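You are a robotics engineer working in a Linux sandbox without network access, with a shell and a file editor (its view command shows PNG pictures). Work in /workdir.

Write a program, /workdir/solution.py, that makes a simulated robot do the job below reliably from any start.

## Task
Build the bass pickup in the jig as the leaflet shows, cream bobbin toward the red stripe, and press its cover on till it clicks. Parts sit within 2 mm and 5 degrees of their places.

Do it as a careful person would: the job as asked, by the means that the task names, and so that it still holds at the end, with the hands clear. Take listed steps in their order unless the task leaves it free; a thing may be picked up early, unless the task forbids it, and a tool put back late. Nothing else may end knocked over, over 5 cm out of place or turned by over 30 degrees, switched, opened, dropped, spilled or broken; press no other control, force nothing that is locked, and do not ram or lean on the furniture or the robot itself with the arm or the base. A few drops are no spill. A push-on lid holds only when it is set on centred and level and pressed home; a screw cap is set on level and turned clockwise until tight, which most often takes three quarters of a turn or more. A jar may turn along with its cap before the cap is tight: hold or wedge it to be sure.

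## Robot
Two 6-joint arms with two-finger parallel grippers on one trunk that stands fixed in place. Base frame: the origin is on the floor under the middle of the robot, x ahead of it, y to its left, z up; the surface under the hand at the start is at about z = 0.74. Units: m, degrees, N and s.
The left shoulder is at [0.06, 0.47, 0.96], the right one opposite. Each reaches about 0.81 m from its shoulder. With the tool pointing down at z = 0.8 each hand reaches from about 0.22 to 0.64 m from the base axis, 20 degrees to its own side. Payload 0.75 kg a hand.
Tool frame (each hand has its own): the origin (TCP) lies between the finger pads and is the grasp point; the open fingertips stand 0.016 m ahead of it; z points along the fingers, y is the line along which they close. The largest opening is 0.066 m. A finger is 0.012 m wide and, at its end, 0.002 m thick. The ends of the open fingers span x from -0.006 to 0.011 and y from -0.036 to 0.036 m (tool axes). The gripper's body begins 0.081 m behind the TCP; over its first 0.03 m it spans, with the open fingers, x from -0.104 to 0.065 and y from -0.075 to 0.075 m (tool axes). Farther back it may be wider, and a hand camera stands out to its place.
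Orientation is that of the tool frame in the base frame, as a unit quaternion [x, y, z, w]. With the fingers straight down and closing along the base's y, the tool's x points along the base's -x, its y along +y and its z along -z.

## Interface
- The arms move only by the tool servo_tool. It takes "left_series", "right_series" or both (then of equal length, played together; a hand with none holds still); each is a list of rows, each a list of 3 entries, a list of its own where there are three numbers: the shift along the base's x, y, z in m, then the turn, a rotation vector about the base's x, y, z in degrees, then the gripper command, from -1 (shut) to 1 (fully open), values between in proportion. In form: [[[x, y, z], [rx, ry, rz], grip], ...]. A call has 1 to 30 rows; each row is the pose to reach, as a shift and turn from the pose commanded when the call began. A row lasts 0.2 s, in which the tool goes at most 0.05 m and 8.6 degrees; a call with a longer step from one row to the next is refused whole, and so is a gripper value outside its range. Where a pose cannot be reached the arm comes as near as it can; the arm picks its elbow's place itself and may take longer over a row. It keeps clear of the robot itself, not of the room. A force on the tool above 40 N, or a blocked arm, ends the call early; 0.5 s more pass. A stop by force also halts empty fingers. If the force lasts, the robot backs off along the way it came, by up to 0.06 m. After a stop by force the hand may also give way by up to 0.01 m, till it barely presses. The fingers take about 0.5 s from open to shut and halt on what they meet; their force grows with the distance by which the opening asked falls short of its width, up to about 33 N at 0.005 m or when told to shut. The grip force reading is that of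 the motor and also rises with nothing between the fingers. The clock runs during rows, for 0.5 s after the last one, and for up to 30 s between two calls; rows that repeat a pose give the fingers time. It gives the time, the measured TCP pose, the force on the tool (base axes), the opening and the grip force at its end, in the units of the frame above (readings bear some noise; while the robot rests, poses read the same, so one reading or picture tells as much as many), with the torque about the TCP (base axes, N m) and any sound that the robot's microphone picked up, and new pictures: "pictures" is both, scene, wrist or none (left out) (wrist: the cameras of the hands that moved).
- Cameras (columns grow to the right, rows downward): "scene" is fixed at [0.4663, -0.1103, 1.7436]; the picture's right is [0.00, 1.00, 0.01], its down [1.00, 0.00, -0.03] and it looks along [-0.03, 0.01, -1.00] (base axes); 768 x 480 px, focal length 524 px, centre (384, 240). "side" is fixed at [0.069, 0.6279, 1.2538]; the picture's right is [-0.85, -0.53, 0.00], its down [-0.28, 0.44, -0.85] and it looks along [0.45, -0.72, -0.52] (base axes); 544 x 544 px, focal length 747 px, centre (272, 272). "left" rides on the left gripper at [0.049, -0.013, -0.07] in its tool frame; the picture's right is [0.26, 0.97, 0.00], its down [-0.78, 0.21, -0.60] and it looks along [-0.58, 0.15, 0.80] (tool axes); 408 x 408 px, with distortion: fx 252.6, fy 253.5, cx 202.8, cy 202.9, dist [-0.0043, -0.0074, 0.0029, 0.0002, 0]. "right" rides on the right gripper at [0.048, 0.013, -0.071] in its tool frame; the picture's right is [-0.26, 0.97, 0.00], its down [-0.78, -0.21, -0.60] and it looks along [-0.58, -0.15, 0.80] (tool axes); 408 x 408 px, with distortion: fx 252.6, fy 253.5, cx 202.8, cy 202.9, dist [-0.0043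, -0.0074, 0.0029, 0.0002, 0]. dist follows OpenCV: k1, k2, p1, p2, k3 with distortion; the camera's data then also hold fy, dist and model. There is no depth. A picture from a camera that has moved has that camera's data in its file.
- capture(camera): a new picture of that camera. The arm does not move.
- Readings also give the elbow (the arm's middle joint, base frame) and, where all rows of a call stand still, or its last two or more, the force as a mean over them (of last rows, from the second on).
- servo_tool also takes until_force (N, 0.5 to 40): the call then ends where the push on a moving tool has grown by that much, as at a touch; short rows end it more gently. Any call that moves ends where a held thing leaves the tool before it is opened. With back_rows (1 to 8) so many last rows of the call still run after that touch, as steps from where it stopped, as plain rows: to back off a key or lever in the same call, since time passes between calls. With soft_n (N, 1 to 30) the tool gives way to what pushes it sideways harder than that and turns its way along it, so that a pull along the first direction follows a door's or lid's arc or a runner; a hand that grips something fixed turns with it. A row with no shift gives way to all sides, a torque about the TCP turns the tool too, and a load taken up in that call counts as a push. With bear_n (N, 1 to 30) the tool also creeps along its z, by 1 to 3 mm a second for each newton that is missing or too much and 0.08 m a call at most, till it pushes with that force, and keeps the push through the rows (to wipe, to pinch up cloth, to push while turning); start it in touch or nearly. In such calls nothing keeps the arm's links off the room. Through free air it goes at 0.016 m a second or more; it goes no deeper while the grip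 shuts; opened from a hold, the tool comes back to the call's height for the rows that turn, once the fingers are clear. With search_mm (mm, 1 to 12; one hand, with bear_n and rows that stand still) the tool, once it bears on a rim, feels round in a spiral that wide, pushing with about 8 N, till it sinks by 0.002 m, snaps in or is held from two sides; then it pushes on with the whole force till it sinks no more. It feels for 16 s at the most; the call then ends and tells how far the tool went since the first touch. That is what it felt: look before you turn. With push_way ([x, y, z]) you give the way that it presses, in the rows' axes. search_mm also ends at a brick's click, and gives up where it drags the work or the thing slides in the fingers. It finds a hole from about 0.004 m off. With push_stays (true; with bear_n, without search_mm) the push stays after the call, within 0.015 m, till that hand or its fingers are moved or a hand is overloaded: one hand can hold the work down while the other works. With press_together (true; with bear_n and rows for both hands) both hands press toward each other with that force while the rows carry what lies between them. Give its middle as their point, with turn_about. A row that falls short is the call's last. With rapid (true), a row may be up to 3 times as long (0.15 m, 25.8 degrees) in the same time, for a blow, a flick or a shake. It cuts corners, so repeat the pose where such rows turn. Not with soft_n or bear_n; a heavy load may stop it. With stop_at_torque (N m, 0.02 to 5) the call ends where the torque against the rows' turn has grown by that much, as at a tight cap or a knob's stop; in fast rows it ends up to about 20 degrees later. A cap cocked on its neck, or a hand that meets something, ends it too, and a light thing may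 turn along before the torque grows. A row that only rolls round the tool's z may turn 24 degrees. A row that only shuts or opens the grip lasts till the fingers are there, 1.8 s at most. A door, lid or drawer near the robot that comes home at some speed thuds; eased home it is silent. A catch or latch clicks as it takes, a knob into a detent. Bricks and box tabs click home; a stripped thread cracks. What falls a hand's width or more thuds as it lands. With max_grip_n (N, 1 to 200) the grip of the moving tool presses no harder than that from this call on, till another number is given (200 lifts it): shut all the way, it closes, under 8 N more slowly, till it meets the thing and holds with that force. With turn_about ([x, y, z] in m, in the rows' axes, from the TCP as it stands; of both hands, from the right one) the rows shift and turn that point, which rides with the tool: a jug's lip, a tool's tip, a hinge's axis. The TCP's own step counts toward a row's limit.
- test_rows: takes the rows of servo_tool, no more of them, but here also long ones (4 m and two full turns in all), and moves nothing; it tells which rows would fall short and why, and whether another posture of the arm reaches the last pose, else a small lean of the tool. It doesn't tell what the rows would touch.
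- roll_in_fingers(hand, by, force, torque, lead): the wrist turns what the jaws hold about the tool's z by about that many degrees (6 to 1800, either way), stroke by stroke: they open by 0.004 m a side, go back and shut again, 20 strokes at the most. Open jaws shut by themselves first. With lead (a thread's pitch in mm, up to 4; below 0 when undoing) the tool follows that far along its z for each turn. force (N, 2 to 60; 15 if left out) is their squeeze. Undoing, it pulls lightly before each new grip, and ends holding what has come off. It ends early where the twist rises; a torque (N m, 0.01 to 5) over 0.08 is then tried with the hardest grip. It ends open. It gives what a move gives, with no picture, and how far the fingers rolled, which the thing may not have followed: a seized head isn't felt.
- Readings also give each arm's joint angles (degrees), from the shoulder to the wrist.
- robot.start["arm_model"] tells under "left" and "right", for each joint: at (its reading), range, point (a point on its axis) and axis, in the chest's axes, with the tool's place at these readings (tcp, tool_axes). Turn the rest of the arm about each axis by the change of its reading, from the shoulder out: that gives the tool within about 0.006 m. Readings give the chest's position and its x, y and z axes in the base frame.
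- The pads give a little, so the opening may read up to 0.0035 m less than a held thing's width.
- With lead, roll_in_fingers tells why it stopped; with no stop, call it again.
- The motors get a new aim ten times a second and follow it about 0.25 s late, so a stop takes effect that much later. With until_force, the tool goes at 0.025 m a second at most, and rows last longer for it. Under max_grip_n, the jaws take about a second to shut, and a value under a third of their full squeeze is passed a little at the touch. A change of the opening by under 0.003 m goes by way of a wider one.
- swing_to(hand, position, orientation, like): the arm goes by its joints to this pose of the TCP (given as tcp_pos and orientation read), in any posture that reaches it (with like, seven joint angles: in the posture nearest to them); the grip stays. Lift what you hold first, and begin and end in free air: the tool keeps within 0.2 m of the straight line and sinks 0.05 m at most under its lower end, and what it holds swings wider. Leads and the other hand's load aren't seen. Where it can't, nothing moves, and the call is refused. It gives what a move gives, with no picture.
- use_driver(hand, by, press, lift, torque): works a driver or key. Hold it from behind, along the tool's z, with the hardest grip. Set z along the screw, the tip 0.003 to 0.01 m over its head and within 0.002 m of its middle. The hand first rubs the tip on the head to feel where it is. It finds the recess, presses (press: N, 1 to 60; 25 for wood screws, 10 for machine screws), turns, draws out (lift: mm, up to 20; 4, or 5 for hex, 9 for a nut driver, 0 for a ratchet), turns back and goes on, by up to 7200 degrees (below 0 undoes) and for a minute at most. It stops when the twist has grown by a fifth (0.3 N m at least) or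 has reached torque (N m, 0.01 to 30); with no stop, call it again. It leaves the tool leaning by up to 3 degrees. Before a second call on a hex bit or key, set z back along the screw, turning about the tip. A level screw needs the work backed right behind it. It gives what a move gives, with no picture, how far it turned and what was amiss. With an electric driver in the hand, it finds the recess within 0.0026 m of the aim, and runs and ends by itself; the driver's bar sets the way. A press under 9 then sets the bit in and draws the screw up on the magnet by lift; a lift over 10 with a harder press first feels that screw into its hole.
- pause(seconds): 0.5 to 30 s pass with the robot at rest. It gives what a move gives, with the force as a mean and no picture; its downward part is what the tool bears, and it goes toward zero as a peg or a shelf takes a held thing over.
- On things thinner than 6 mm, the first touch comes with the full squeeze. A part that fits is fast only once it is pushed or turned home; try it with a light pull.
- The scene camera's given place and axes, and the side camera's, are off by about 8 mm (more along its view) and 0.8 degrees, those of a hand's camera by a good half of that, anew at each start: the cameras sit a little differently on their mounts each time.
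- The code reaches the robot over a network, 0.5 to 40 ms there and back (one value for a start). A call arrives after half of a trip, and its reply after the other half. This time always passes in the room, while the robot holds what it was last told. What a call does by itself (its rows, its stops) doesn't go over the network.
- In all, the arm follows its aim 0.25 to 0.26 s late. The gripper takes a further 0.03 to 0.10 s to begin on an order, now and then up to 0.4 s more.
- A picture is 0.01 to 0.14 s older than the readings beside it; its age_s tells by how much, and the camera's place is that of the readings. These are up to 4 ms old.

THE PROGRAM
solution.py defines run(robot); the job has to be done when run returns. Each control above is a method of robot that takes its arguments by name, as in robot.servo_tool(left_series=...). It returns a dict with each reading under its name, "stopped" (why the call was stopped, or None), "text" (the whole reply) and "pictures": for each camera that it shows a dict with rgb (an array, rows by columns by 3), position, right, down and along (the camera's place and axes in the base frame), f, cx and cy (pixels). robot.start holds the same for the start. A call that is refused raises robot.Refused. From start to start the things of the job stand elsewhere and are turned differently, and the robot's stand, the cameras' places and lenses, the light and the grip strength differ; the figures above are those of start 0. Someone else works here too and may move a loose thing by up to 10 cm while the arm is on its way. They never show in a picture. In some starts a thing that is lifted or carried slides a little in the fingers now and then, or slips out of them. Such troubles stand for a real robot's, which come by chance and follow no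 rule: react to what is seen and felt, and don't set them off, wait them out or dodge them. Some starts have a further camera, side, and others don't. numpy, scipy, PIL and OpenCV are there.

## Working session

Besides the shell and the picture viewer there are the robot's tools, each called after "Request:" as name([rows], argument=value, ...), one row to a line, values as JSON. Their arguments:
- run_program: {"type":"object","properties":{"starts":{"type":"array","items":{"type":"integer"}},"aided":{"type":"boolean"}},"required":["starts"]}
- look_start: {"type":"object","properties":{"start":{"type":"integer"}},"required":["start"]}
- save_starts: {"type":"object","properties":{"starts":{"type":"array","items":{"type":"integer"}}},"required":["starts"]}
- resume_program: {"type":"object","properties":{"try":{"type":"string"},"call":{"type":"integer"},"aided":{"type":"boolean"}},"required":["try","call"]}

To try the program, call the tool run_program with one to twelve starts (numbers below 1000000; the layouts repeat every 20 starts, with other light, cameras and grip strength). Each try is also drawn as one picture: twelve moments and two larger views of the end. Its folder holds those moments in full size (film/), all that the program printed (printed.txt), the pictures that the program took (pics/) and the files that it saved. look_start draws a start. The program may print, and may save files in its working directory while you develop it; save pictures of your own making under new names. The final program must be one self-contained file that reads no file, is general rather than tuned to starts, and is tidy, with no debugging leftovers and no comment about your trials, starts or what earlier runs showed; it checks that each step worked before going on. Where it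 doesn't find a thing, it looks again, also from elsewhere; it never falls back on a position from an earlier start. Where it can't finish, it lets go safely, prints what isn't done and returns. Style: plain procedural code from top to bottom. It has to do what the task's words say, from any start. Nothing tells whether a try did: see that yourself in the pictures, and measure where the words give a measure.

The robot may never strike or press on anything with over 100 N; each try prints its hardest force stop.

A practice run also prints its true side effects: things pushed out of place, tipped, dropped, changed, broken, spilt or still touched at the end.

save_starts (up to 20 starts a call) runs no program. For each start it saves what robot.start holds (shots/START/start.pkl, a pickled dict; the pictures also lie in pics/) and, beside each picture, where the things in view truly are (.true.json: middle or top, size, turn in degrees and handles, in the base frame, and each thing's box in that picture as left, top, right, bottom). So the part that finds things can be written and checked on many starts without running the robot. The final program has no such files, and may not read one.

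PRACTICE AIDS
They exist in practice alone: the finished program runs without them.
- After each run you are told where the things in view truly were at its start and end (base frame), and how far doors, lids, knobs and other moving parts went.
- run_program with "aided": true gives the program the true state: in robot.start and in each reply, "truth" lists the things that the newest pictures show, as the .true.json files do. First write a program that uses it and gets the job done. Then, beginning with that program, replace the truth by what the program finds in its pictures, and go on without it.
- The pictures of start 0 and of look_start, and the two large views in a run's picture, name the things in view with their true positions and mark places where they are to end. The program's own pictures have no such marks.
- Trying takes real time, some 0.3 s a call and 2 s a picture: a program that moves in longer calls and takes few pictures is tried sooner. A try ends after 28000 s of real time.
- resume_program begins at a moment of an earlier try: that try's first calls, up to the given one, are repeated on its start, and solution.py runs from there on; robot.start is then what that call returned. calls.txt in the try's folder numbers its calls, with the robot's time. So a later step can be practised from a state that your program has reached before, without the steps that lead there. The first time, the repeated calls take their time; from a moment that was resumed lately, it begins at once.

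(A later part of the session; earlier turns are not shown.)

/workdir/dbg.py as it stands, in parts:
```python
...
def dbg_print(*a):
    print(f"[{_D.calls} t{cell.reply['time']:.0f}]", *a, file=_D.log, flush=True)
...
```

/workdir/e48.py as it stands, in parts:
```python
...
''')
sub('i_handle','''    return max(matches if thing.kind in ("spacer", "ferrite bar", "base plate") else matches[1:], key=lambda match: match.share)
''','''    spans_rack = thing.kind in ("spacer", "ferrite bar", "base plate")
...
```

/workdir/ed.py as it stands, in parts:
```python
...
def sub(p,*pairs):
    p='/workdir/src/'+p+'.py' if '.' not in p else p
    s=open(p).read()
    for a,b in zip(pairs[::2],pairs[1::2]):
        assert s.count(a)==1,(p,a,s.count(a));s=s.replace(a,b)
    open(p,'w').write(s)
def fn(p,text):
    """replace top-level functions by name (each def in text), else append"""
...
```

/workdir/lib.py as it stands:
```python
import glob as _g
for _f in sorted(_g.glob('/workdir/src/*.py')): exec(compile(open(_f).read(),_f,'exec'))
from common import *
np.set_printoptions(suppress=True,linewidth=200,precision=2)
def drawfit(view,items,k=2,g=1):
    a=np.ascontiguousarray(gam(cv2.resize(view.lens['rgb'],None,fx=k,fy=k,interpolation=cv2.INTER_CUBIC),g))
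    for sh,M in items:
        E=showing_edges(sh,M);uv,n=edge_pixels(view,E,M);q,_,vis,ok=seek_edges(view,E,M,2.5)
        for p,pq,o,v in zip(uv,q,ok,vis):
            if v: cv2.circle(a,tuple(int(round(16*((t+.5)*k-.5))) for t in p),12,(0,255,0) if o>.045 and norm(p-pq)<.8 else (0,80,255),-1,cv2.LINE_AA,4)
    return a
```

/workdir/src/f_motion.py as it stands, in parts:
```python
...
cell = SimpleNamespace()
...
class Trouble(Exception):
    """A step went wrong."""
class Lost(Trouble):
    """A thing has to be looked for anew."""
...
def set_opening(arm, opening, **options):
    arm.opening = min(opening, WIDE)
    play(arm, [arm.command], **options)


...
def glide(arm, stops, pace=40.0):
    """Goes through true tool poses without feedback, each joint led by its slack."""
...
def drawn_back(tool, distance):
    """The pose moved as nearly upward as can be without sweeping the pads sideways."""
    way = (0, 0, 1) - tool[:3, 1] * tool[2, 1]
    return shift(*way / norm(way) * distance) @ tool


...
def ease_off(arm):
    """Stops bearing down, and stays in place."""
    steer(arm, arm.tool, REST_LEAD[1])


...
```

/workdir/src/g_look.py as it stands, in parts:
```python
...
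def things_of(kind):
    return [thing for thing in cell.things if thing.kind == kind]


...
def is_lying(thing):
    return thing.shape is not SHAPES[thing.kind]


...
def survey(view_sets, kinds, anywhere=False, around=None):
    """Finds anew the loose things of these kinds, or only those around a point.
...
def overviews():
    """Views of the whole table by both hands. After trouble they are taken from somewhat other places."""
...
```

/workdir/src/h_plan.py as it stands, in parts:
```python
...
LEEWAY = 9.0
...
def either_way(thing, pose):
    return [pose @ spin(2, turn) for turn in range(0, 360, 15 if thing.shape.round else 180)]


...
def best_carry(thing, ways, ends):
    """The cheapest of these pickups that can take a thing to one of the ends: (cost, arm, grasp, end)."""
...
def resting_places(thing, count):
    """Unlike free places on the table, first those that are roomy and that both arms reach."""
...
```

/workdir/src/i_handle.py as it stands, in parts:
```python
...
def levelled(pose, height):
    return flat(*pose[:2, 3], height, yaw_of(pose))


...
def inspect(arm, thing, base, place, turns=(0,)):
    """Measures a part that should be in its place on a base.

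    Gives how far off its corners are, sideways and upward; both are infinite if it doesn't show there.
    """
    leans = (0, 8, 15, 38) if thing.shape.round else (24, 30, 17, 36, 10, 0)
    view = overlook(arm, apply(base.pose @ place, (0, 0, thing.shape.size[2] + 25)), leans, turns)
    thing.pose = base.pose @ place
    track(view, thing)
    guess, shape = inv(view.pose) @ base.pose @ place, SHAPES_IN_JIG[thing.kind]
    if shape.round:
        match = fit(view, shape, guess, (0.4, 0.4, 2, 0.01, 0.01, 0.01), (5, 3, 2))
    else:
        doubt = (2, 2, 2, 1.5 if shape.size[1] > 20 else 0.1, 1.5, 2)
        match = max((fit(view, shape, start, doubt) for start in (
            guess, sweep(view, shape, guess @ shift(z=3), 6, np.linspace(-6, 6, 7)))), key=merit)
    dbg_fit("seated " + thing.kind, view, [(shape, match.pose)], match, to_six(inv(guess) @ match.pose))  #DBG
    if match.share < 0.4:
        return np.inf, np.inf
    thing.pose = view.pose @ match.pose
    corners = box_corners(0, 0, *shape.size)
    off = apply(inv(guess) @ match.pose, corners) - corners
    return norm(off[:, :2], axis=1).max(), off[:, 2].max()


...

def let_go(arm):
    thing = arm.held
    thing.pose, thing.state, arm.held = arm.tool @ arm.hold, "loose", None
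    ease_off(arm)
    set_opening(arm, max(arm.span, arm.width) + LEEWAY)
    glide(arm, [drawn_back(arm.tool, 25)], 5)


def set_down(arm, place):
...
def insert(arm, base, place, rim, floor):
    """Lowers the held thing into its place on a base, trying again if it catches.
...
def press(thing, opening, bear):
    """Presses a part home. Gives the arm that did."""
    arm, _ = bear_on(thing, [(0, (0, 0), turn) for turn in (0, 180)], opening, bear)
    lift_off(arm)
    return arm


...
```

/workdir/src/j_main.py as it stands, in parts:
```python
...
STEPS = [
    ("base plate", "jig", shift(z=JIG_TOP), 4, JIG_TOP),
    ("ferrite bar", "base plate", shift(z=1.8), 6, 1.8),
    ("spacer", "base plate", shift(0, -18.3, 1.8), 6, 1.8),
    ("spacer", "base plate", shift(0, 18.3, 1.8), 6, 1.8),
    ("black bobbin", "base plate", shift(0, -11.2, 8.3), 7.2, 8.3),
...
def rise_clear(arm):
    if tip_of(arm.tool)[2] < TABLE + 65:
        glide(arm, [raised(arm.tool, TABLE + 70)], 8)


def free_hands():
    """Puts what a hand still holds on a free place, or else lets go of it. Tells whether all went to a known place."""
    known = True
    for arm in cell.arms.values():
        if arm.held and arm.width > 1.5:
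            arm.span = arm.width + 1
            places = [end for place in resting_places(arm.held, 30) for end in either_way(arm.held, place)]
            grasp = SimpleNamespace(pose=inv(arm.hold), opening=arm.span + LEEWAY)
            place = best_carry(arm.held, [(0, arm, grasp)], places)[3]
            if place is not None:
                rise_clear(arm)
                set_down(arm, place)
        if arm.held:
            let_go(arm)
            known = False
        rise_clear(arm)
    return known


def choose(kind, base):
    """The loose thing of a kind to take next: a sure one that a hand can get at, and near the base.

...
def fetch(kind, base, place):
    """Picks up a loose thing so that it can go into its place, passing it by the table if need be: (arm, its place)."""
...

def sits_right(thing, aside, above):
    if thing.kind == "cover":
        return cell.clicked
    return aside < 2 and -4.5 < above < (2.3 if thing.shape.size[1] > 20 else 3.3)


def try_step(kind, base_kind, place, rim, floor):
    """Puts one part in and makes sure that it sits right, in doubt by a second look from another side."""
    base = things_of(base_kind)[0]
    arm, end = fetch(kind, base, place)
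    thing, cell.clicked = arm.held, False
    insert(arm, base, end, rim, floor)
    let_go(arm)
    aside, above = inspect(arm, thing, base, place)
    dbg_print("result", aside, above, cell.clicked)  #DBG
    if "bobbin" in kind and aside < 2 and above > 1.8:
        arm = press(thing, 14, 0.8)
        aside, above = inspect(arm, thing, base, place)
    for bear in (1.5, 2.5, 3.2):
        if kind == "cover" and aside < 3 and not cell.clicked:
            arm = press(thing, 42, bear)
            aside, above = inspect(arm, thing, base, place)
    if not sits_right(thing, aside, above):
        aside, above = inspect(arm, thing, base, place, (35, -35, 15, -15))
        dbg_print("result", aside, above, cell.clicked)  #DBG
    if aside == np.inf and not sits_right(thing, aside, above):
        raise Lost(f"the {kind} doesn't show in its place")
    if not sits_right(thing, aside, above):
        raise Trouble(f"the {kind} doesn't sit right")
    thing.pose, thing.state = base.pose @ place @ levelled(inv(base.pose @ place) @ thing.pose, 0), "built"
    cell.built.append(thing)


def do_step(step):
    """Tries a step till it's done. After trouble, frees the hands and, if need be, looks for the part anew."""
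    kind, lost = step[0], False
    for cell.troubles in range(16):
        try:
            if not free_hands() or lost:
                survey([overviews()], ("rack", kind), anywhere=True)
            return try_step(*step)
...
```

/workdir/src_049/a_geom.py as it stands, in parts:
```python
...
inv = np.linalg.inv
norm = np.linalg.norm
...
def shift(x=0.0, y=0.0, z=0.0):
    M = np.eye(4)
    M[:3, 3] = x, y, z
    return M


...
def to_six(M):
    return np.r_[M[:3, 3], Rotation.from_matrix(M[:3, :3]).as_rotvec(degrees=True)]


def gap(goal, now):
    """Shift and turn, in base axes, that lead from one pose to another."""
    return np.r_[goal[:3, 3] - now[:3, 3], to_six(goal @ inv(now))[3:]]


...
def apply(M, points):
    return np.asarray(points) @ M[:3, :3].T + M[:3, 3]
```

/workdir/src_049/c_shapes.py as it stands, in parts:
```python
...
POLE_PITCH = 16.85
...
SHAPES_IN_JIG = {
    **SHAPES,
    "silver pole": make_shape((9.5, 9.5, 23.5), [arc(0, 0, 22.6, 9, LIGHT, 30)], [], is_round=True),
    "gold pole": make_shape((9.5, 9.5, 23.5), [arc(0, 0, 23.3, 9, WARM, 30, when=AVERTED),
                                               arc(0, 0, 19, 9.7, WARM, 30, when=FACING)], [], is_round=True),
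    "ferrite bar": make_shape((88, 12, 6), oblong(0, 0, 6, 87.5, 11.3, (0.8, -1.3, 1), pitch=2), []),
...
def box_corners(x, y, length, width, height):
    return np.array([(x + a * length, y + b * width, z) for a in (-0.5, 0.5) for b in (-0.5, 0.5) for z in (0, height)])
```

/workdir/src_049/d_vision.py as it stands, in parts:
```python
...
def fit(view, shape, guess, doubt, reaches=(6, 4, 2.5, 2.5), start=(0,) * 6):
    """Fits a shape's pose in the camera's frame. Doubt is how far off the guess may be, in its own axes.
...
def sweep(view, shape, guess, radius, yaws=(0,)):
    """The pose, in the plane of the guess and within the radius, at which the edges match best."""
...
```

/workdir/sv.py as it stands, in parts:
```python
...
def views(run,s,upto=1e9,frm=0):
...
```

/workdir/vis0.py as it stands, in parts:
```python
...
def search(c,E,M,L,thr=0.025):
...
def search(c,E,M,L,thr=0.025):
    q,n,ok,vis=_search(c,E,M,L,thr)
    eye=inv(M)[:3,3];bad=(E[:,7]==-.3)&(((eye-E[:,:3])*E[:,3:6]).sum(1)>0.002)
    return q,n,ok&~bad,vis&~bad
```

```bash
cd /workdir && cat src/c_shapes.py src/d_vision.py; cat off.py
```

```text
# ---------------------------------------------------------------- what the things look like

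TABLE = 740.0
JIG_TOP = 18.0
RAIL_TOP = 14.0
POLE_PITCH = 16.85
HOLDER_PITCH = 32.0
LEAFLET_WIDTH = 426.0

# An edge sample holds its place, its direction (inside to the left), its tone (weights of red, green
# and blue by which the inside exceeds the outside), the slopes of view at which it shows, and how
# far rounding and gleam may displace it.
ALWAYS, FACING, AVERTED = (-np.inf, np.inf), (0, np.inf), (-np.inf, 0)
LIGHT, DARK, RED, WHITE, GREEN = (0, 1, 0), (-0.3, -0.7, 0), (0.7, -1, 0), (-0.3, 0, 1), (-1, 0.8, 0)
CREAM, BLACK, FERRITE, COPPER = (0, 0.7, 0.3), (-1, -0.1, 0.9), (-0.3, -0.8, 0.9), (1, -0.3, -0.7)
SILVER, GOLD, WARM, ANY_TONE = (-1, 0, 1.05), (-0.7, 1.5, -0.7), (1, 0, -1), (0, 0, 0)


def line(start, end, tone, when=ALWAYS, pitch=3.0, trim=1.0):
    way = np.subtract(end, start)
    length = norm(way)
    steps = np.linspace(trim, length - trim, max(2, int(length / pitch)))[:, None]
    return np.c_[start + steps * way / length, np.tile([*way / length, *tone, *when, 0.1], (len(steps), 1))]


def oblong(x, y, z, length, width, tone, when=ALWAYS, pitch=3.0, trim=1.0):
    """Four lines: the -x end, the -y side, the +x end and the +y side."""
    corners = [(x + a * length / 2, y + b * width / 2, z) for a, b in ((-1, -1), (1, -1), (1, 1), (-1, 1))]
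    return [line(corners[i - 1], corners[i], tone, when, pitch, trim) for i in range(4)]


def arc(x, y, z, diameter, tone, count=12, start=0, end=360, when=ALWAYS):
    a = np.radians(start + (np.arange(count) + 0.5) / count * (end - start))
    return np.c_[x + np.cos(a) * diameter / 2, y + np.sin(a) * diameter / 2, z + 0 * a,
                 -np.sin(a), np.cos(a), 0 * a, np.tile([*tone, *when, 0.1], (count, 1))]


def block_edges(x, y, low, high, length, width, tone, pitch=3.0, trim=1.0):
    """The outline of a block against what lies under it."""
    return (oblong(x, y, high, length, width, tone, AVERTED, pitch, trim)
            + oblong(x, y, low, length, width, tone, FACING, pitch, trim))


def jig_edges():
    edges = oblong(0, 0, 17, 168.3, 88.7, LIGHT, pitch=5, trim=4)[:3]
    edges += oblong(0, 40.05, JIG_TOP, 99.9, 9, RED, trim=2)[:3]
    edges += [line((x, 44.35, 17), (x - 34, 44.35, 17), LIGHT, pitch=5, trim=4) for x in (84, -50)]
    for end in (-1, 1):
        edges += block_edges(55.2 * end, 0, JIG_TOP, 21.8, 5.25, 39.7, WHITE, trim=1.8)
        for y in (-28.7, 28.7):
            edges += block_edges(39.9 * end, y, JIG_TOP, 21.8, 19.8, 5.3, WHITE, trim=1.8)
    return edges


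def holder_edges():
    holes = [arc(HOLDER_PITCH * i, y, 12, 10.6, DARK, 10) for i in range(-2, 3) for y in (-18, 18)]
    return oblong(0, 0, 12, 166, 72, LIGHT, pitch=5, trim=3) + holes


def rack_edges():
    return oblong(0, 0, 6, 180, 80, LIGHT) + oblong(0, 30, 14, 180, 8, LIGHT) + oblong(0, -30, 14, 180, 8, LIGHT)


def plate_edges():
    edges = oblong(0, 0, 0, 102.1, 49.15, GREEN, FACING) + oblong(0, 0, 1.8, 102.1, 49.15, GREEN, AVERTED)[1::2]
    edges += oblong(0, 0, 1.8, 102.1, 49.15, GREEN, (-0.33, 0))[::2] + oblong(0, 0, 7.9, 97.2, 44, GREEN, (-9, -0.45))[::2]
    comb = [(39.8, 20.7), (44.5, 20.7), (44.5, 15.9), (39.8, 15.9), (39.8, 6.33), (44.5, 6.33)]
    comb += [(x, -y) for x, y in comb[::-1]]
    for end in (-1, 1):
        corners = [(end * x, end * y, 7.9) for x, y in comb]
        edges += [line(a, b, LIGHT, pitch=2.5, trim=1.3) for a, b in zip(corners, corners[1:])]
    return edges


def bobbin_edges(width, tone, hole_tone):
    edges = oblong(0, 0, 12.5, 95, width, tone, trim=6)
    edges += [arc(POLE_PITCH * i, 0, 12.5, 9.95, hole_tone) for i in range(-2, 3)]
    edges += [arc(x, 0, 12.5, 3.5, hole_tone, 6) for x in (-43.1, 43.1)]
    for i, (a, b) in enumerate(((1, 1), (-1, 1), (-1, -1), (1, -1))):
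        edges.append(arc(41.5 * a, b * (width / 2 - 6), 12.5, 12, tone, 4, 90 * i, 90 * i + 90))
    return edges


def strip_edges(length, width, height, tone):
    """A side that faces the camera may be lit or shaded, so its lower edge is the less sure."""
    edges = (block_edges(0, 0, 0, height, length, width, tone, 2)[1::2]
             + block_edges(0, 0, 0, height, length, width, tone, width / 5.5)[::2])
    for side in edges[2:4]:
        side[:, 11] = 0.6
    return edges


def coil_edges(flange_tone):
    """A bobbin that lies on its side."""
    return (oblong(0, 0, 21, 84, 8.5, COPPER)[1::2] + oblong(0, 0, 16, 92, 8.5, COPPER, pitch=1.5)[::2]
            + oblong(0, 0, 21.4, 86, 12.5, flange_tone)[1::2])


def gleam_edges(width, tone):
    """The bright band along a lying pole, whose flanks mirror the table."""
    return oblong(0, 0, 6.4, 22.5, width, tone, pitch=1.5)[1::2] + oblong(0, 0, 9, 22.5, width, tone, pitch=1)[::2]


def cover_edges():
    return oblong(0, 0, 20, 101.5, 48.5, (-0.5, 0, 1)) + oblong(0, 0, 20, 92.5, 39.7, (0.3, 0, -1))


def make_shape(size, edges, patches, solids=None, grip_height=0.0, is_round=False):
    """Patches are (colour, x, y, length, width, rim) as seen from above; solids are (x, y, length, width, height)."""
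    edges = np.vstack(edges)
    edges[:, 11] += 0.4 * is_round
    return SimpleNamespace(size=np.array(size, float), edges=edges, patches=patches, round=is_round,
                           solids=solids or [(0, 0, *size)], grip_height=grip_height)


SHAPES = {
    "jig": make_shape((170, 90, JIG_TOP), jig_edges(), [("wood", 0, 0, 168, 88, 0), ("red", 0, 41, 100, 9, 0)],
                      [(0, 0, 170, 90, JIG_TOP), (-55, 0, 5, 40, 21.8), (55, 0, 5, 40, 21.8)]
                      + [(x, y, 20, 5, 21.8) for x in (-40, 40) for y in (-28.7, 28.7)]),
    "holder": make_shape((166, 72, 12), holder_edges(), [("wood", 0, 0, 166, 72, 0)]),
    "rack": make_shape((180, 80, 10), rack_edges(), [("shaded wood", 0, 0, 178, 78, 0)],
                       [(0, 0, 180, 80, 6), (0, 30, 180, 8, 14), (0, -30, 180, 8, 14)]),
    "base plate": make_shape((102, 49, 7.9), plate_edges(), [("green", 0, 0, 102, 49, 0)],
                             [(0, 0, 102, 49, 1.8), (-46.6, 0, 4.2, 44, 7.9), (46.6, 0, 4.2, 44, 7.9)]
                             + [(x, y, 8.8, 9.6, 7.9) for x in (-44.2, 44.2) for y in (-11.1, 11.1)]),
    "ferrite bar": make_shape((88, 12, 6), strip_edges(87.5, 11.7, 6, FERRITE), [("grey", 0, 0, 88, 12, 0)]),
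    "spacer": make_shape((88, 3.8, 6), strip_edges(87.3, 3.15, 6, WHITE), [("white", 0, 0, 88, 4, 0)]),
    "cream bobbin": make_shape((96, 21.5, 12.5), bobbin_edges(21.3, CREAM, DARK),
                               [("cream", 0, 0, 94, 21, 0)], grip_height=9.0),
    "black bobbin": make_shape((96, 21.5, 12.5), bobbin_edges(21.45, BLACK, (0.5, -0.5, -1)),
                               [("grey", 0, 0, 94, 21, 0)], grip_height=5.0),
    "cover": make_shape((102, 49, 20), cover_edges(), [("metal", 0, 0, 102, 49, 5)], grip_height=9.0),
    "silver pole": make_shape((9.4, 9.4, 23), [arc(0, 0, 23.1, 8.7, SILVER, 30)], [], grip_height=13.0,
                              is_round=True),
    "gold pole": make_shape((9.4, 9.4, 23), [arc(0, 0, 23.1, 8.7, GOLD, 30)], [], grip_height=13.0,
                            is_round=True),
}

# The parts that can come to rest on their sides.
LYING = {
    "ferrite bar": make_shape((88, 6, 12), strip_edges(87.5, 5.7, 12, FERRITE), [("grey", 0, 0, 88, 7, 0)], grip_height=4.5),
    "spacer": make_shape((88, 6, 3.8), strip_edges(87.3, 5.35, 3.8, WHITE), [("white", 0, 0, 88, 6, 0)]),
    "cream bobbin": make_shape((96, 12.5, 21.5), coil_edges(CREAM), [("copper", 0, 0, 88, 8, 0)], grip_height=12.0),
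    "black bobbin": make_shape((96, 12.5, 21.5), coil_edges(BLACK), [("copper", 0, 0, 88, 8, 0)], grip_height=12.0),
    "silver pole": make_shape((23.5, 9.5, 9.5), gleam_edges(5.45, (-0.7, 0.5, 0.5)), [], grip_height=0.3),
    "gold pole": make_shape((23.5, 9.5, 9.5), gleam_edges(6.0, GOLD), [], grip_height=0.3),
}
POLE_RINGS = make_shape((9.5, 9.5, 23.5), [arc(0, 0, 23.5, 7.7, ANY_TONE, 30), arc(0, 0, 22.7, 9.4, ANY_TONE, 18)], [])

# Against the other parts, other edges stand out than against the table.
SHAPES_IN_JIG = {
    **SHAPES,
    "silver pole": make_shape((9.5, 9.5, 23.5), [arc(0, 0, 22.6, 9, LIGHT, 30)], [], is_round=True),
    "gold pole": make_shape((9.5, 9.5, 23.5), [arc(0, 0, 23.3, 9, WARM, 30, when=AVERTED),
                                               arc(0, 0, 19, 9.7, WARM, 30, when=FACING)], [], is_round=True),
    "ferrite bar": make_shape((88, 12, 6), oblong(0, 0, 6, 87.5, 11.3, (0.8, -1.3, 1), pitch=2), []),
    "black bobbin": make_shape((96, 21.5, 12.5), bobbin_edges(21.45, ANY_TONE, (0.5, -0.5, -1)), []),
}


def finger_shape(opening):
    edges = []
    for side in (1, -1):
        outline = [(x, side * (opening / 2 + y), z) for x, y, z in (
            (15.7, 17.5, -20), (8.45, 2, 15.9), (8.45, 0.05, 15.9), (-1.4, 0.05, 15.9), (-18.2, 4.73, -30))][::side]
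        edges += [line(a, b, DARK, pitch=2, trim=0.7) for a, b in zip(outline, outline[1:])]
    return make_shape((0, 0, 0), edges, [])


def finger_hulls(opening):
    """Corners, in the tool's frame, of the four convex bodies that make up the fingers."""
    blade = [(8.5, 0, 16), (8.5, 2, 16), (-1.4, 0, 16), (-1.4, 2, 16), (21, 6, -45), (21, 28.5, -45),
             (-36, 9.5, -78), (-36, 42, -78)]
    root = [(x, y, z) for x, z in ((24, -43), (31.5, -50), (35, -64), (-20, -64)) for y in (6.5, 36)]
    return [(np.array(body) + (0, opening / 2, 0)) * (1, side, 1) for body in (blade, root) for side in (1, -1)]


def box_corners(x, y, length, width, height):
    return np.array([(x + a * length, y + b * width, z) for a in (-0.5, 0.5) for b in (-0.5, 0.5) for z in (0, height)])


# ---------------------------------------------------------------- fitting edge models to pictures

def make_view(picture):
    """A picture made ready for measuring. Edges are measured in linear light, where blur doesn't shift them."""
    rgb = np.asarray(picture["rgb"], np.float32)
    image, light = (cv2.GaussianBlur(layer, (0, 0), 0.7) for layer in (rgb, 255 * (rgb / 255) ** 2.2))
    return SimpleNamespace(lens=picture, image=image, light=light, hidden=np.zeros(rgb.shape[:2], np.uint8))


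def pixels(view, points):
    """Where points, given in the camera's frame, show in the picture."""
    lens = view.lens
    depth = np.maximum(points[..., 2], 1.0)
    x, y = points[..., 0] / depth, points[..., 1] / depth
    if lens.get("dist") is not None:
        k1, k2, p1, p2, k3 = lens["dist"]
        r = np.minimum(x * x + y * y, 3)
        s = 1 + r * (k1 + r * (k2 + r * k3))
        x, y = (x * s + 2 * p1 * x * y + p2 * (r + 2 * x * x),
                y * s + p1 * (r + 2 * y * y) + 2 * p2 * x * y)
    return np.stack([lens["f"] * x + lens["cx"], lens.get("fy", lens["f"]) * y + lens["cy"]], -1) - 0.5


def sample(image, uv):
    grid = uv.astype(np.float32)
    return cv2.remap(image, grid, None, cv2.INTER_LINEAR, borderMode=cv2.BORDER_REPLICATE)


def in_sight(view, uv):
    rows, columns = view.hidden.shape
    u, v = np.rint(uv[..., 0]).astype(int), np.rint(uv[..., 1]).astype(int)
    inside = (u > 3) & (u < columns - 4) & (v > 3) & (v < rows - 4)
    return inside & (view.hidden[v * inside, u * inside] == 0)


def behind(view, hulls, margin=4):
    """The view with all hidden that these convex bodies (corners in the camera's frame) cover."""
    hidden = view.hidden.copy()
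    for corners in hulls:
        outline = cv2.convexHull(np.rint(np.clip(pixels(view, corners), -9000, 9000)).astype(np.int32))
        cv2.fillConvexPoly(hidden, outline, 1)
        cv2.polylines(hidden, [outline], True, 1, 2 * margin)
    return SimpleNamespace(**{**vars(view), "hidden": hidden})


def showing_edges(shape, M):
    """The edge samples of a shape that show, at pose M in the camera's frame."""
    edges = shape.edges
    ray = inv(M)[:3, 3] - edges[:, :3]
    slope = (ray[:, 0] * edges[:, 4] - ray[:, 1] * edges[:, 3]) / np.maximum(ray[:, 2], 1)
    return edges[(slope >= edges[:, 9]) & (slope < edges[:, 10])]


def edge_pixels(view, edges, M):
    """The samples' places in the picture and their outward normals."""
    uv = pixels(view, apply(M, edges[:, :3]))
    along = pixels(view, apply(M, edges[:, :3] + 0.1 * edges[:, 3:6])) - uv
    return uv, np.c_[-along[:, 1], along[:, 0]] / (norm(along, axis=1)[:, None] + 1e-9)


def seek_edges(view, edges, M, reach):
    """Looks across each sample for a step of its tone: where, which way, whether seen, how strong."""
    uv, normal = edge_pixels(view, edges, M)
    steps = np.arange(-reach - 1, reach + 1.01, 0.5)
    across = uv[:, None] + steps[None, :, None] * normal[:, None]
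    along = np.c_[-normal[:, 1], normal[:, 0]][:, None]
    profile = sum(sample(view.light, across + k * along) for k in (-1.5, -0.5, 0.5, 1.5)) / 4
    level = cv2.blur(profile, (13, 1), borderType=cv2.BORDER_REPLICATE)[:, 1:-1] + 6
    each, offset = np.arange(len(uv)), np.zeros(len(uv))
    for window in (reach, 1.0):
        change, tone = (profile[:, :-2] - profile[:, 2:]) / level, edges[:, None, 6:9]
        fall = np.where(tone.any(2), (change * tone).sum(2), 0.4 * norm(change, axis=2))
        before, at, after = fall[:, :-2], fall[:, 1:-1], fall[:, 2:]
        peaks = at * (at >= before) * (at > after)
        best = each, np.argmax(peaks * np.exp(-0.5 * ((steps[2:-2] - offset[:, None]) / window) ** 2), 1)
        offset = steps[2:-2][best[1]] + 0.25 * (before - after)[best] / np.minimum((before - 2 * at + after)[best], -1e-9)
        level = np.broadcast_to(level, profile[:, 2:].shape)[each, best[1] + 1][:, None]
    seen = in_sight(view, uv)
    return uv + offset[:, None] * normal, normal, seen, peaks[best] * seen


def pixel_slopes(view, points, normal, M):
    """How far the points move along their normals for each small shift and turn of the shape."""
    motions = [np.tile(axis, (len(points), 1)) for axis in np.eye(3)]
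    motions += [np.radians(np.cross(axis, points)) for axis in np.eye(3)]
    change = pixels(view, apply(M, points + 0.01 * np.array(motions))) - pixels(view, apply(M, points))
    return (change * normal).sum(2).T / 0.01


def fit(view, shape, guess, doubt, reaches=(6, 4, 2.5, 2.5), start=(0,) * 6):
    """Fits a shape's pose in the camera's frame. Doubt is how far off the guess may be, in its own axes.

    A seventh unknown takes up the pixels by which bright things seem to swell.
    """
    prior, values = np.diag(1 / np.square([*doubt, 0.5])), np.r_[start, 0.0]
    result = SimpleNamespace(pose=guess @ from_six(values))
    for reach in reaches:
        edges = showing_edges(shape, result.pose)
        spots, normal, seen, strength = seek_edges(view, edges, result.pose, reach)
        found = strength > 0.045
        edges, spots, normal = edges[found], spots[found], normal[found]
        swell = np.sign(edges[:, 6:9].sum(1))
        slopes = np.c_[pixel_slopes(view, edges[:, :3], normal, result.pose), swell]
        noise = 0.5 + edges[:, 11] * view.lens["f"] / norm(guess[:3, 3])
        for spread in (reach, reach / 2, reach / 4, reach / 6, reach / 6):
            miss = ((spots - pixels(view, apply(result.pose, edges[:, :3]))) * normal).sum(1) - swell * values[6]
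            weighted = slopes.T / (1 + (miss / np.maximum(spread, noise)) ** 2) ** 2 / noise ** 2
            weight = weighted @ slopes + prior
            values = values + np.linalg.solve(weight, weighted @ miss - prior @ values)
            result.pose = guess @ from_six(values)
    met = strength[found][abs(miss) < noise + 0.2]
    result.seen, result.found, result.off, result.spread = seen.sum(), len(met), values[:6], inv(weight)[:6, :6]
    result.share, result.merit = len(met) / (result.seen + 3), np.tanh(met / 0.15).sum() / (result.seen + 3)
    result.swell = values[6]  #DBG
    return result


def merit(match):
    return match.merit


def sweep(view, shape, guess, radius, yaws=(0,)):
    """The pose, in the plane of the guess and within the radius, at which the edges match best."""
    blurred = cv2.GaussianBlur(np.log(view.image + 25), (0, 0), 1.3)
    usable = np.pad(1 - view.hidden[1:-1, 1:-1], 1)[..., None]
    rise_u, rise_v = (cv2.Sobel(blurred, -1, a, 1 - a) / 8 * usable for a in (1, 0))
    ticks = np.linspace(-radius, radius, 2 * min(int(radius * view.lens["f"] / norm(guess[:3, 3]) / 2), 30) + 3)
    offsets = np.array([(x, y, 0) for x in ticks for y in ticks])
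    best, best_score = guess, -np.inf
    for yaw in yaws:
        M = guess @ spin(2, yaw)
        edges = showing_edges(shape, M)
        normal = edge_pixels(view, edges, M)[1]
        uv = pixels(view, apply(M, offsets[:, None] + edges[:, :3]))
        rise = ((sample(rise_u, uv) * normal[:, :1] + sample(rise_v, uv) * normal[:, 1:]) * edges[:, 6:9]).sum(2)
        score = np.tanh(-rise / 0.05).mean(1)
        if score.max() > best_score:
            best, best_score = M @ shift(*offsets[score.argmax()]), score.max()
    return best


from sv import *
import glob as _g
def setup(run,s,fresh=False,call=None,upto=1e9,frm=0):
    fs=sorted(_g.glob(rdir(run,s)+'/state*.pkl'),key=lambda f:int(f.split('state')[-1][:-4]))
    vars(cell).update(pickle.load(open(fs[0] if call is None else rdir(run,s)+f'/state{call}.pkl','rb')))
    for t in cell.things: t.shape=LYING[t.kind] if t.shape.size[2]!=SHAPES[t.kind].size[2] else SHAPES[t.kind]
    vars(cell).update(misses=[],troubles=0,chance=np.random.default_rng(0))
    if fresh: vars(cell).update(arms={h:make_arm(h) for h in('left','right')},things=[],built=[],ground=MAP[...,0]<640,sides=(-450,300),leaflet=flat(650,0,TABLE))
    if isinstance(cell.leaflet, tuple): cell.leaflet = flat(cell.leaflet[0], cell.leaflet[2] - 214, TABLE)
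    V=views(run,s,upto,frm)
    for v in V.values(): v.arm=cell.arms[v.hand];vars(v.arm).setdefault("joints",v.joints);v.width=v.reply[v.hand+'_width']*1000
    return V
def uniq(V,pat):
    out={}
    for v in V.values():
        if re.match(pat,v.tag): out.setdefault(v.reply['time'] if v.tag not in('fingers','survey','cal') else v.joints.tobytes(),v)
    return list(out.values())
import lib
for k in ('dbg_fit','dbg_survey','dbg_print','dbg_cal','dbg_mark','dbg_spotted','dbg_detour','dbg_glide'): setattr(lib,k,lambda *a:0)
```

```bash
cd /workdir && cat dbg.py build.py; ls runs | tail -20; df -h /workdir | tail -1
```

```text
# ---- development only
import pickle, traceback, time, base64, zlib
np.set_printoptions(suppress=True, linewidth=220, precision=2)
_D = SimpleNamespace(calls=-1, log=open('log.txt', 'w'), n=0, views=[], truth=None, steer=[])
def dbg_print(*a):
    print(f"[{_D.calls} t{cell.reply['time']:.0f}]", *a, file=_D.log, flush=True)
def dbg_count():
    _D.calls += 1
def dbg_reply(r):
    _D.calls += 1
    if r.get('truth'): _D.truth = r['truth']
    extra = [l for l in r['text'].split('\n') if not l.startswith(('time', 'left_', 'right_', 'chest', 'picture', 'left joints', 'right joints', 'stops so far'))] if _D.calls else []
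    if extra or r.get('stopped'): dbg_print('TEXT', r.get('stopped'), [e[:200] for e in extra][:4])
def dbg_steer(arm, goal, step, lead, before):
    _D.steer.append((_D.calls, arm.hand, step, lead, before, arm.joints, tip_error(arm, goal), arm.bias, cell.reply[arm.hand + '_wrist_force']))
    dbg_print('  st', tip_error(arm, goal), 'z%.1f' % (tip_of(arm.tool)[2] - TABLE), 'lead', lead[1:3], 'Fz', cell.reply[arm.hand + '_wrist_force'][2])
def dbg_fit(tag, view, items, match, off=''):
    _D.n += 1
    dbg_print(f'#{_D.n}', tag, f'{match.found}/{match.seen}', off)
    _D.views.append((_D.n, tag, view.lens, view.pose, np.packbits(view.hidden), [(s.edges.astype(np.float32), s.size, s.round, M) for s, M in items], (_D.truth, getattr(view, 'joints', None), view.arm.hand, {k: v for k, v in cell.reply.items() if k not in ('pictures', 'truth', 'text')})))
def dbg_survey(sets, kinds):
    for v in sum(sets, []): dbg_fit('survey', v, [(t.shape, inv(v.pose) @ t.pose) for t in cell.things], SimpleNamespace(found=0, seen=0))
    dbg_print('survey', *[f'{'' if t.shape is SHAPES[t.kind] else 'L'}{t.kind[:4]}{t.pose[2,3]-TABLE:.0f}({t.pose[0,3]:.0f},{t.pose[1,3]:.0f},{yaw_of(t.pose):.0f}):{t.score:.2f}' for t in cell.things if t.state == 'loose' and t.kind in kinds])
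def dbg_name(t): return f"{'' if t.shape is SHAPES[t.kind] else 'L'}{t.kind[:2]}{abs(t.pose[2,3]-TABLE):.0f}({t.pose[0,3]:.0f},{t.pose[1,3]:.0f}){t.score:.2f}"
def dbg_spotted(S):
    if S and 'pole' in S[0].kind: dbg_print('spotted', *map(dbg_name, sorted(S, key=lambda t: -t.score)[:9]))
def dbg_cal(sightings, marks):
    for arm in cell.arms.values(): dbg_print('cal', arm.hand, arm.offsets, arm.base, to_six(inv(make_arm(arm.hand).mount) @ arm.mount))
    R = np.array([to_six(inv(true_pose(v.arm, v.joints) @ v.arm.mount @ s) @ m.pose) for v, m, s, r in sightings])
    dbg_print('cal resid', len(R), abs(R).max(0), R.std(0), [to_six(m.pose)[[0, 1, 5]] for m in marks])
def dbg_glide(arm, stops):
    if stops:
        P = hand_points(arm); r = min(leaflet_room(t, P) for t in route(arm, stops)[::2])
        if r < 8: dbg_print('NEARLEAF', round(r, 1), tip_of(stops[-1]), arm.opening)
def dbg_mark(tag):
    dbg_print('MARK', tag)
    pickle.dump({k: v for k, v in vars(cell).items() if k not in ('robot', 'reply')}, open(f'state{_D.calls}.pkl', 'wb'))
def dbg_resume():
    if not DBG_STATE or cell.reply['time'] < 1: return False
    vars(cell).update(pickle.loads(zlib.decompress(base64.b64decode(DBG_STATE))))
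    for t in cell.things: t.shape = LYING[t.kind] if t.shape.size[2] != SHAPES[t.kind].size[2] else SHAPES[t.kind]
    vars(cell).setdefault('front', 265)
    if isinstance(cell.leaflet, tuple): cell.leaflet = flat(cell.leaflet[0], cell.leaflet[2] - 214, TABLE)
    for t in cell.things: vars(t).setdefault('sure', 'pole' not in t.kind or (t.shape.round and t.score > 0.8))
    for a in cell.arms.values():
        for k, v in vars(make_arm(a.hand)).items(): vars(a).setdefault(k, v)
    note_reply(cell.reply); _D.calls = DBG_CALL
    if DBG_LATER:
        for a in cell.arms.values(): lose_step(a); a.opening = min(a.width + 9, 66); a.parked = False
    return True
def dbg_skip(step):
    i = [s is step for s in STEPS].index(True)
    return i < len(cell.built) or i >= DBG_STEPS
_get_bearings = get_bearings
def get_bearings():
    if not dbg_resume(): _get_bearings()
_run = run
def run(robot):
    try: _run(robot)
    except Exception: dbg_print(traceback.format_exc()); print(traceback.format_exc()[-400:])
    dbg_mark('end')
    pickle.dump(_D.views, open('views.pkl', 'wb')); pickle.dump(_D.steer, open('steer.pkl', 'wb'))
import glob,sys,base64,zlib,re
from common import rdir
# build.py final | build.py STEPS [run start call]
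src=''.join(open(f).read() for f in sorted(glob.glob('/workdir/src/*.py')))
if sys.argv[1]=='final':
    src=''.join(l for l in src.splitlines(True) if not l.rstrip().endswith('#DBG')).rstrip()+'\n';assert 'dbg' not in src.lower()
else:
    st,call='',0
    if len(sys.argv)>2:
        call=int(sys.argv[4]);st=base64.b64encode(zlib.compress(open(rdir(int(sys.argv[2]),sys.argv[3])+f'/state{call}.pkl','rb').read())).decode()
    src+=open('/workdir/dbg.py').read()+f'DBG_STEPS={sys.argv[1]}\nDBG_CALL={sys.argv[5] if len(sys.argv)>5 else call}\nDBG_LATER={len(sys.argv)>5}\nDBG_STATE="{st}"\n'
import os
if os.environ.get('X'): src+=open(os.environ['X']).read()
compile(src,'solution.py','exec');open('/workdir/solution.py','w').write(src)
047_start152
048_start148
049_start160
049_start161
049_start162
049_start163
049_start164
049_start165
049_start166
049_start167
049_start168
049_start169
050_start163
051_start163
052_start163
052_start170
052_start173
052_start176
052_start177
052_start178
/dev/vda        252G   18G   64G  22% /
```

```bash
cd /workdir && cat sv.py | head -40; cat > t_empty.py <<'E'
from off import *
import glob
res={}
for d in sorted(glob.glob('runs/043_start*'))+sorted(glob.glob('runs/042_start*')):
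    s=int(d.split('start')[1]); run=int(d.split('/')[1][:3])
    V=views(run,s,1e9,0)
    cnt={}
    for v in V.values():
        if v.tag.startswith('seated') and 'pole' in v.tag:
            kind=v.tag[7:]; cnt[kind]=cnt.get(kind,0)+1
            if cnt[kind]>4: continue
            M=v.items[0][3]
            sh=SHAPES_IN_JIG[kind]
            for name,G in(('full',M),('empty',M@shift(POLE_PITCH))):
                m=fit(v,sh,G,(0.4,0.4,2,0.01,0.01,0.01),(5,3,2))
                res.setdefault((kind,name),[]).append((m.share,m.off[2],m.merit))
for k,r in res.items():
    r=np.array(r); print(k,len(r),np.percentile(r[:,0],[0,5,25,50,75,95,100]).round(2),np.percentile(r[:,1],[0,5,50,95,100]).round(1), ((r[:,0]>=0.4)&(r[:,1]>-4.5)&(r[:,1]<3.3)).mean())
E
python t_empty.py
```

```text
# sv.py RUN START 'regex or a-b or n,n' cols scale [crop x0,y0,x1,y1]
from lib import *
import sys,re
def views(run,s,upto=1e9,frm=0):
    out={}
    cache={}
    for n,tag,lens,pose,hid,items,tr in rlog(run,s,'views.pkl'):
        if n>upto: break
        if n<frm: continue
        if id(lens) not in cache: cache[id(lens)]=make_view(lens)
        v=SimpleNamespace(**vars(cache[id(lens)]));v.pose=pose;v.hidden=np.unpackbits(hid)[:v.hidden.size].reshape(v.hidden.shape);v.tag=tag;v.truth,v.joints,v.hand,v.reply=tr
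        v.items=[(SimpleNamespace(edges=e.astype(float),size=sz,round=r),M) for e,sz,r,M in items];out[n]=v
    return out
if __name__=='__main__':
    a=sys.argv[3];V=views(int(sys.argv[1]),sys.argv[2],max(map(int,re.findall(r'[0-9]+',a)),default=1e9));k=float(sys.argv[5])
    if re.fullmatch(r'[\d,-]+',a): ns=[n for p in a.split(',') for n in range(int(p.split('-')[0]),int(p.split('-')[-1])+1) if n in V]
    else: ns=[n for n in V if re.match(a,V[n].tag)]
    x0,y0,x1,y1=[int(k*int(t)) for t in (sys.argv[6] if len(sys.argv)>6 else '0,0,408,408').split(',')]
    ims=[]
    for n in ns:
        v=V[n];im=drawfit(v,v.items,k,.75)
        ims.append((im if im.shape[0]==im.shape[1] else cv2.resize(im,(int(408*k),)*2,interpolation=cv2.INTER_AREA))[y0:y1,x0:x1])
    sheet('a',ims,int(sys.argv[4]),1,[f'{n} {V[n].tag}' for n in ns])Traceback (most recent call last):
  File "/workdir/t_empty.py", line 12, in <module>
    M=v.items[0][3]
      ~~~~~~~~~~^^^
IndexError: tuple index out of range
```

```bash
cd /workdir && sed -i 's/v.items\[0\]\[3\]/v.items[0][1]/' t_empty.py && python t_empty.py
```

```text
('silver pole', 'full') 96 [0.85 0.91 0.91 0.91 0.91 0.91 0.91] [-0.9 -0.5  0.   0.2  0.3] 1.0
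('silver pole', 'empty') 96 [0.   0.   0.   0.   0.   0.   0.06] [0.  0.  0.  0.  1.7] 0.0
('gold pole', 'full') 96 [0.58 0.66 0.85 0.91 0.91 0.91 0.91] [-0.2 -0.   0.2  0.7  0.8] 1.0
('gold pole', 'empty') 96 [0.   0.   0.   0.   0.   0.09 0.18] [-2.4 -1.2  0.   0.   0. ] 0.0
```

```bash
cd /workdir && cat > t_empty.py <<'E'
from off import *
import glob
res={}
for d in sorted(glob.glob('runs/043_start*'))+sorted(glob.glob('runs/042_start*')):
    s=int(d.split('start')[1]); run=int(d.split('/')[1][:3])
    V=views(run,s,1e9,0)
    seq=[v for v in V.values() if v.tag.startswith('seated') and 'pole' not in v.tag]
    if [v.tag[7:] for v in seq[:6]]!=[st[0] for st in STEPS[:6]]: continue
    for i,v in enumerate(seq[:5]):
        M=v.items[0][1]
        base=M if i==0 else M@inv(STEPS[i][2])
        kind=STEPS[i+1][0]; guess=base@STEPS[i+1][2]; shape=SHAPES_IN_JIG[kind]
        doubt = (2, 2, 2, 1.5 if shape.size[1] > 20 else 0.1, 1.5, 2)
        m = max((fit(v, shape, start, doubt) for start in (guess, sweep(v, shape, guess @ shift(z=3), 6, np.linspace(-6, 6, 7)))), key=merit)
        corners = box_corners(0, 0, *shape.size)
        off = apply(inv(guess) @ m.pose, corners) - corners
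        a,b=norm(off[:, :2], axis=1).max(), off[:, 2].max()
        res.setdefault((i+1,kind),[]).append((m.share,a,b))
for k,r in res.items():
    r=np.array(r); print(k,len(r),np.percentile(r[:,0],[0,50,95,100]).round(2),np.percentile(r[:,1],[0,5,50,100]).round(1), ((r[:,0]>=0.4)&(r[:,1]<2)&(r[:,2]>-4.5)&(r[:,2]<3.3)).mean())
E
python t_empty.py
```

```text
(1, 'ferrite bar') 22 [0.09 0.15 0.17 0.17] [ 0.1  0.3  0.5 10.9] 0.0
(2, 'spacer') 22 [0.31 0.39 0.42 0.45] [3.1 3.2 3.9 6.8] 0.0
(3, 'spacer') 22 [0.36 0.43 0.61 0.66] [ 6.   6.2 11.4 12.6] 0.0
(4, 'black bobbin') 22 [0.24 0.35 0.4  0.41] [0.9 1.4 2.6 6.7] 0.045454545454545456
(5, 'cream bobbin') 22 [0.25 0.36 0.44 0.44] [1.6 2.1 6.3 9.8] 0.0
```

```bash
cd /workdir && python - <<'E'
import glob,re,numpy as np
res={}
for f in glob.glob('runs/04[0-8]_start*/log.txt')+glob.glob('runs/052_start*/log.txt'):
    L=open(f).read().splitlines()
    for i,l in enumerate(L):
        m=re.search(r'seated ([a-z ]+) (\d+)/(\d+)',l)
        if m: res.setdefault(m[1],[]).append(round(int(m[2])/(int(m[3])+3),2))
for k,r in res.items(): print(k,len(r),sorted(r)[:8],np.median(r))
E
```

```text
base plate 48 [0.75, 0.77, 0.77, 0.79, 0.8, 0.8, 0.81, 0.82] 0.885
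ferrite bar 52 [0.85, 0.88, 0.93, 0.93, 0.94, 0.94, 0.94, 0.95] 0.96
spacer 102 [0.92, 0.97, 0.97, 0.97, 0.97, 0.97, 0.97, 0.97] 0.97
black bobbin 69 [0.44, 0.51, 0.57, 0.58, 0.6, 0.62, 0.64, 0.66] 0.79
cream bobbin 45 [0.89, 0.89, 0.9, 0.91, 0.92, 0.92, 0.92, 0.93] 0.95
silver pole 221 [0.79, 0.79, 0.79, 0.82, 0.82, 0.82, 0.82, 0.85] 0.91
gold pole 203 [0.55, 0.58, 0.58, 0.61, 0.61, 0.61, 0.64, 0.64] 0.88
cover 75 [0.94, 0.94, 0.94, 0.94, 0.95, 0.95, 0.95, 0.95] 0.97
```

```bash
cd /workdir && python - <<'E'
import glob,re,numpy as np
for f in sorted(glob.glob('runs/04[0-8]_start*/log.txt')+glob.glob('runs/052_start*/log.txt')):
    L=open(f).read().splitlines()
    for i,l in enumerate(L):
        m=re.search(r'seated (black bobbin) (\d+)/(\d+)',l)
        if m and int(m[2])/(int(m[3])+3)<0.66: print(f,l[:110],'|',L[i+1][:60])
E
```

```text
runs/042_start124/log.txt [344 t481] #145 seated black bobbin 96/164 [ 1.03 -0.9   5.76 -0.55 -0.16  1.84] | [344 t481] result 2.8060064158972025 5.990740103909231 False
runs/042_start124/log.txt [347 t484] #147 seated black bobbin 100/164 [ 0.85 -0.62  4.55 -0.53 -1.01  1.57] | [347 t484] result 2.263449259252471 5.4866259268052655 False
runs/052_start178/log.txt [1097 t1187] #255 seated black bobbin 74/164 [-1.08 -2.32  4.01 -0.94  1.6  -1.27] | [1097 t1187] result 3.6521133266239882 5.518032406358369 Fal
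runs/052_start178/log.txt [1100 t1189] #257 seated black bobbin 107/164 [ 0.21 -2.79  2.03  2.87  0.08 -0.89] | [1100 t1189] result 4.190380325656349 2.6559633284397384 Fal
runs/052_start178/log.txt [1171 t1262] #269 seated black bobbin 103/164 [ 1.13 -0.91  3.32  0.71  1.13  0.42] | [1171 t1262] result 2.0371308168108397 4.397015417207605 Fal
runs/052_start178/log.txt [1518 t1616] #321 seated black bobbin 110/164 [-3.61 -1.72  2.39  1.11  0.15  0.12] | [1518 t1616] result 4.155088382962489 2.719688993217448 Fals
runs/052_start178/log.txt [1637 t1727] #335 seated black bobbin 97/164 [ 2.79 -2.39  2.51  0.92 -0.16  0.35] | [1637 t1727] result 4.03562458347519 2.81175940680658 False
runs/052_start178/log.txt [1640 t1730] #337 seated black bobbin 86/164 [ 2.99 -2.27  2.41  0.68 -0.27  0.36] | [1640 t1730] result 4.045099766722935 2.758979343362795 Fals
```

```bash
cd /workdir && cp -r src src_052 && python - <<'E'
from ed import *
fn('i_handle','''
def let_go(arm):
    arm.held.pose = arm.tool @ arm.hold
    ease_off(arm)
    set_opening(arm, max(arm.span, arm.width) + LEEWAY)
    arm.held.state, arm.held = "loose", None
    glide(arm, [drawn_back(arm.tool, 25)], 5)
''')
sub('i_handle','    if match.share < 0.4:\n        return np.inf, np.inf','    if match.share < (0.4 if shape.round else 0.5):\n        return np.inf, np.inf')
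fn('j_main','''
def free_hands():
    """Puts what a hand still holds on a free place, or else lets go of it. Tells whether all went to a known place."""
    known = True
    for arm in cell.arms.values():
        if arm.held and arm.opening == 0 and arm.width > 1.5:
            arm.span = arm.width + 1
            places = [end for place in resting_places(arm.held, 30) for end in either_way(arm.held, place)]
            grasp = SimpleNamespace(pose=inv(arm.hold), opening=arm.span + LEEWAY)
            for height in (0, 4, 8):
                place = best_carry(arm.held, [(0, arm, grasp)], [shift(z=height) @ place for place in places])[3]
                if place is not None:
                    rise_clear(arm)
                    set_down(arm, place)
                    break
        if arm.held:
            let_go(arm)
            known = False
        rise_clear(arm)
    return known
''')
fn('j_main','''
def sits_right(thing, aside, above):
    if thing.kind == "cover":
        return cell.clicked
    return aside < 2 and -4.5 < above < (2.3 if thing.shape.size[1] > 20 else 3.3)


def seat(arm, thing, base, place):
    """Presses a part home if need be, and counts it as built if it sits right. Tells whether it shows there at all.

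    In doubt it gets a second look from another side.
    """
    aside, above = inspect(arm, thing, base, place)
    dbg_print("result", aside, above, cell.clicked)  #DBG
    if "bobbin" in thing.kind and aside < 2 and above > 1.8:
        arm = press(thing, 14, 0.8)
        aside, above = inspect(arm, thing, base, place)
    for bear in (1.5, 2.5, 3.2):
        if thing.kind == "cover" and aside < 3 and not cell.clicked:
            arm = press(thing, 42, bear)
            aside, above = inspect(arm, thing, base, place)
    if not sits_right(thing, aside, above):
        aside, above = inspect(arm, thing, base, place, (35, -35, 15, -15))
        dbg_print("result", aside, above, cell.clicked)  #DBG
    if sits_right(thing, aside, above):
        thing.pose, thing.state = base.pose @ place @ levelled(inv(base.pose @ place) @ thing.pose, 0), "built"
        cell.built.append(thing)
    return aside < np.inf


def try_step(kind, base_kind, place, rim, floor):
    """Puts one part in. If the arm is stopped with the part well in its place, it isn't pulled out again."""
    base = things_of(base_kind)[0]
    arm, end = fetch(kind, base, place)
    thing, cell.clicked = arm.held, False
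    try:
        insert(arm, base, end, rim, floor)
    except Trouble:
        off = to_six(inv(base.pose @ end) @ arm.tool @ arm.hold)
        dbg_print("INTERRUPTED", off)  #DBG
        if norm(off[:2]) > 3 or off[2] > rim - 2:
            raise
    let_go(arm)
    shows = seat(arm, thing, base, place)
    if thing.state != "built":
        raise Trouble(f"the {kind} doesn't sit right") if shows else Lost(f"the {kind} doesn't show in its place")


def ended_in_place(kind, base_kind, place):
    """Whether a part that left the hand over its place sits right in it, in spite of trouble."""
    base = things_of(base_kind)[0]
    arms = [arm for arm in cell.arms.values() if norm(gap(arm.tool, base.pose @ place)[:2]) < 60]
    things = [thing for thing in things_of(kind)
              if thing.state == "loose" and not is_lying(thing) and norm(gap(thing.pose, base.pose @ place)[:2]) < 6]
    return bool(arms and things) and seat(arms[0], things[0], base, place) and things[0].state == "built"


def do_step(step):
    """Tries a step till it's done. After trouble, frees the hands and, if need be, looks for the part anew."""
    kind, lost = step[0], False
    for cell.troubles in range(16):
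        try:
            known = free_hands()
            if cell.troubles and ended_in_place(*step[:3]):
                return
            if lost or not known:
                survey([overviews()], ("rack", kind), anywhere=True)
            return try_step(*step)
        except Trouble as trouble:
            print(f"Trying again: {trouble}.")
            dbg_print("TROUBLE", trouble)  #DBG
            lost = isinstance(trouble, Lost) or cell.troubles % 3 == 2
    raise Trouble(f"the {kind} couldn't be put in")
''')
E
grep -n "^def " src/j_main.py; grep -n "arm.opening" src/*.py
```

```text
18:def rise_clear(arm):
23:def free_hands():
44:def choose(kind, base):
63:def stood_up(thing):
73:def fetch(kind, base, place):
89:def sits_right(thing, aside, above):
95:def seat(arm, thing, base, place):
118:def try_step(kind, base_kind, place, rim, floor):
136:def ended_in_place(kind, base_kind, place):
145:def do_step(step):
163:def get_bearings():
177:def withdraw():
189:def run(robot):
src/f_motion.py:90:        series = [[(way[:3] / 1000).tolist(), way[3:].tolist(), float(arm.opening / 33 - 1)] for way in ways]
src/f_motion.py:103:    arm.opening = min(opening, WIDE)
src/g_look.py:123:    tools, arm.opening = vantages(arm, point, 190) or vantages(arm, point, 280), WIDE
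src/g_look.py:137:        arm.opening = WIDE
src/i_handle.py:135:    arm.opening, yaw = WIDE, yaw_of(arm.tool @ spin(2, 90)) - 90
src/i_handle.py:182:    arm.opening = WIDE
src/i_handle.py:185:    goal, arm.opening = thing.pose @ grasp.pose, grasp.opening
src/i_handle.py:283:    arm.opening = opening
src/j_main.py:27:        if arm.held and arm.opening == 0 and arm.width > 1.5:
```

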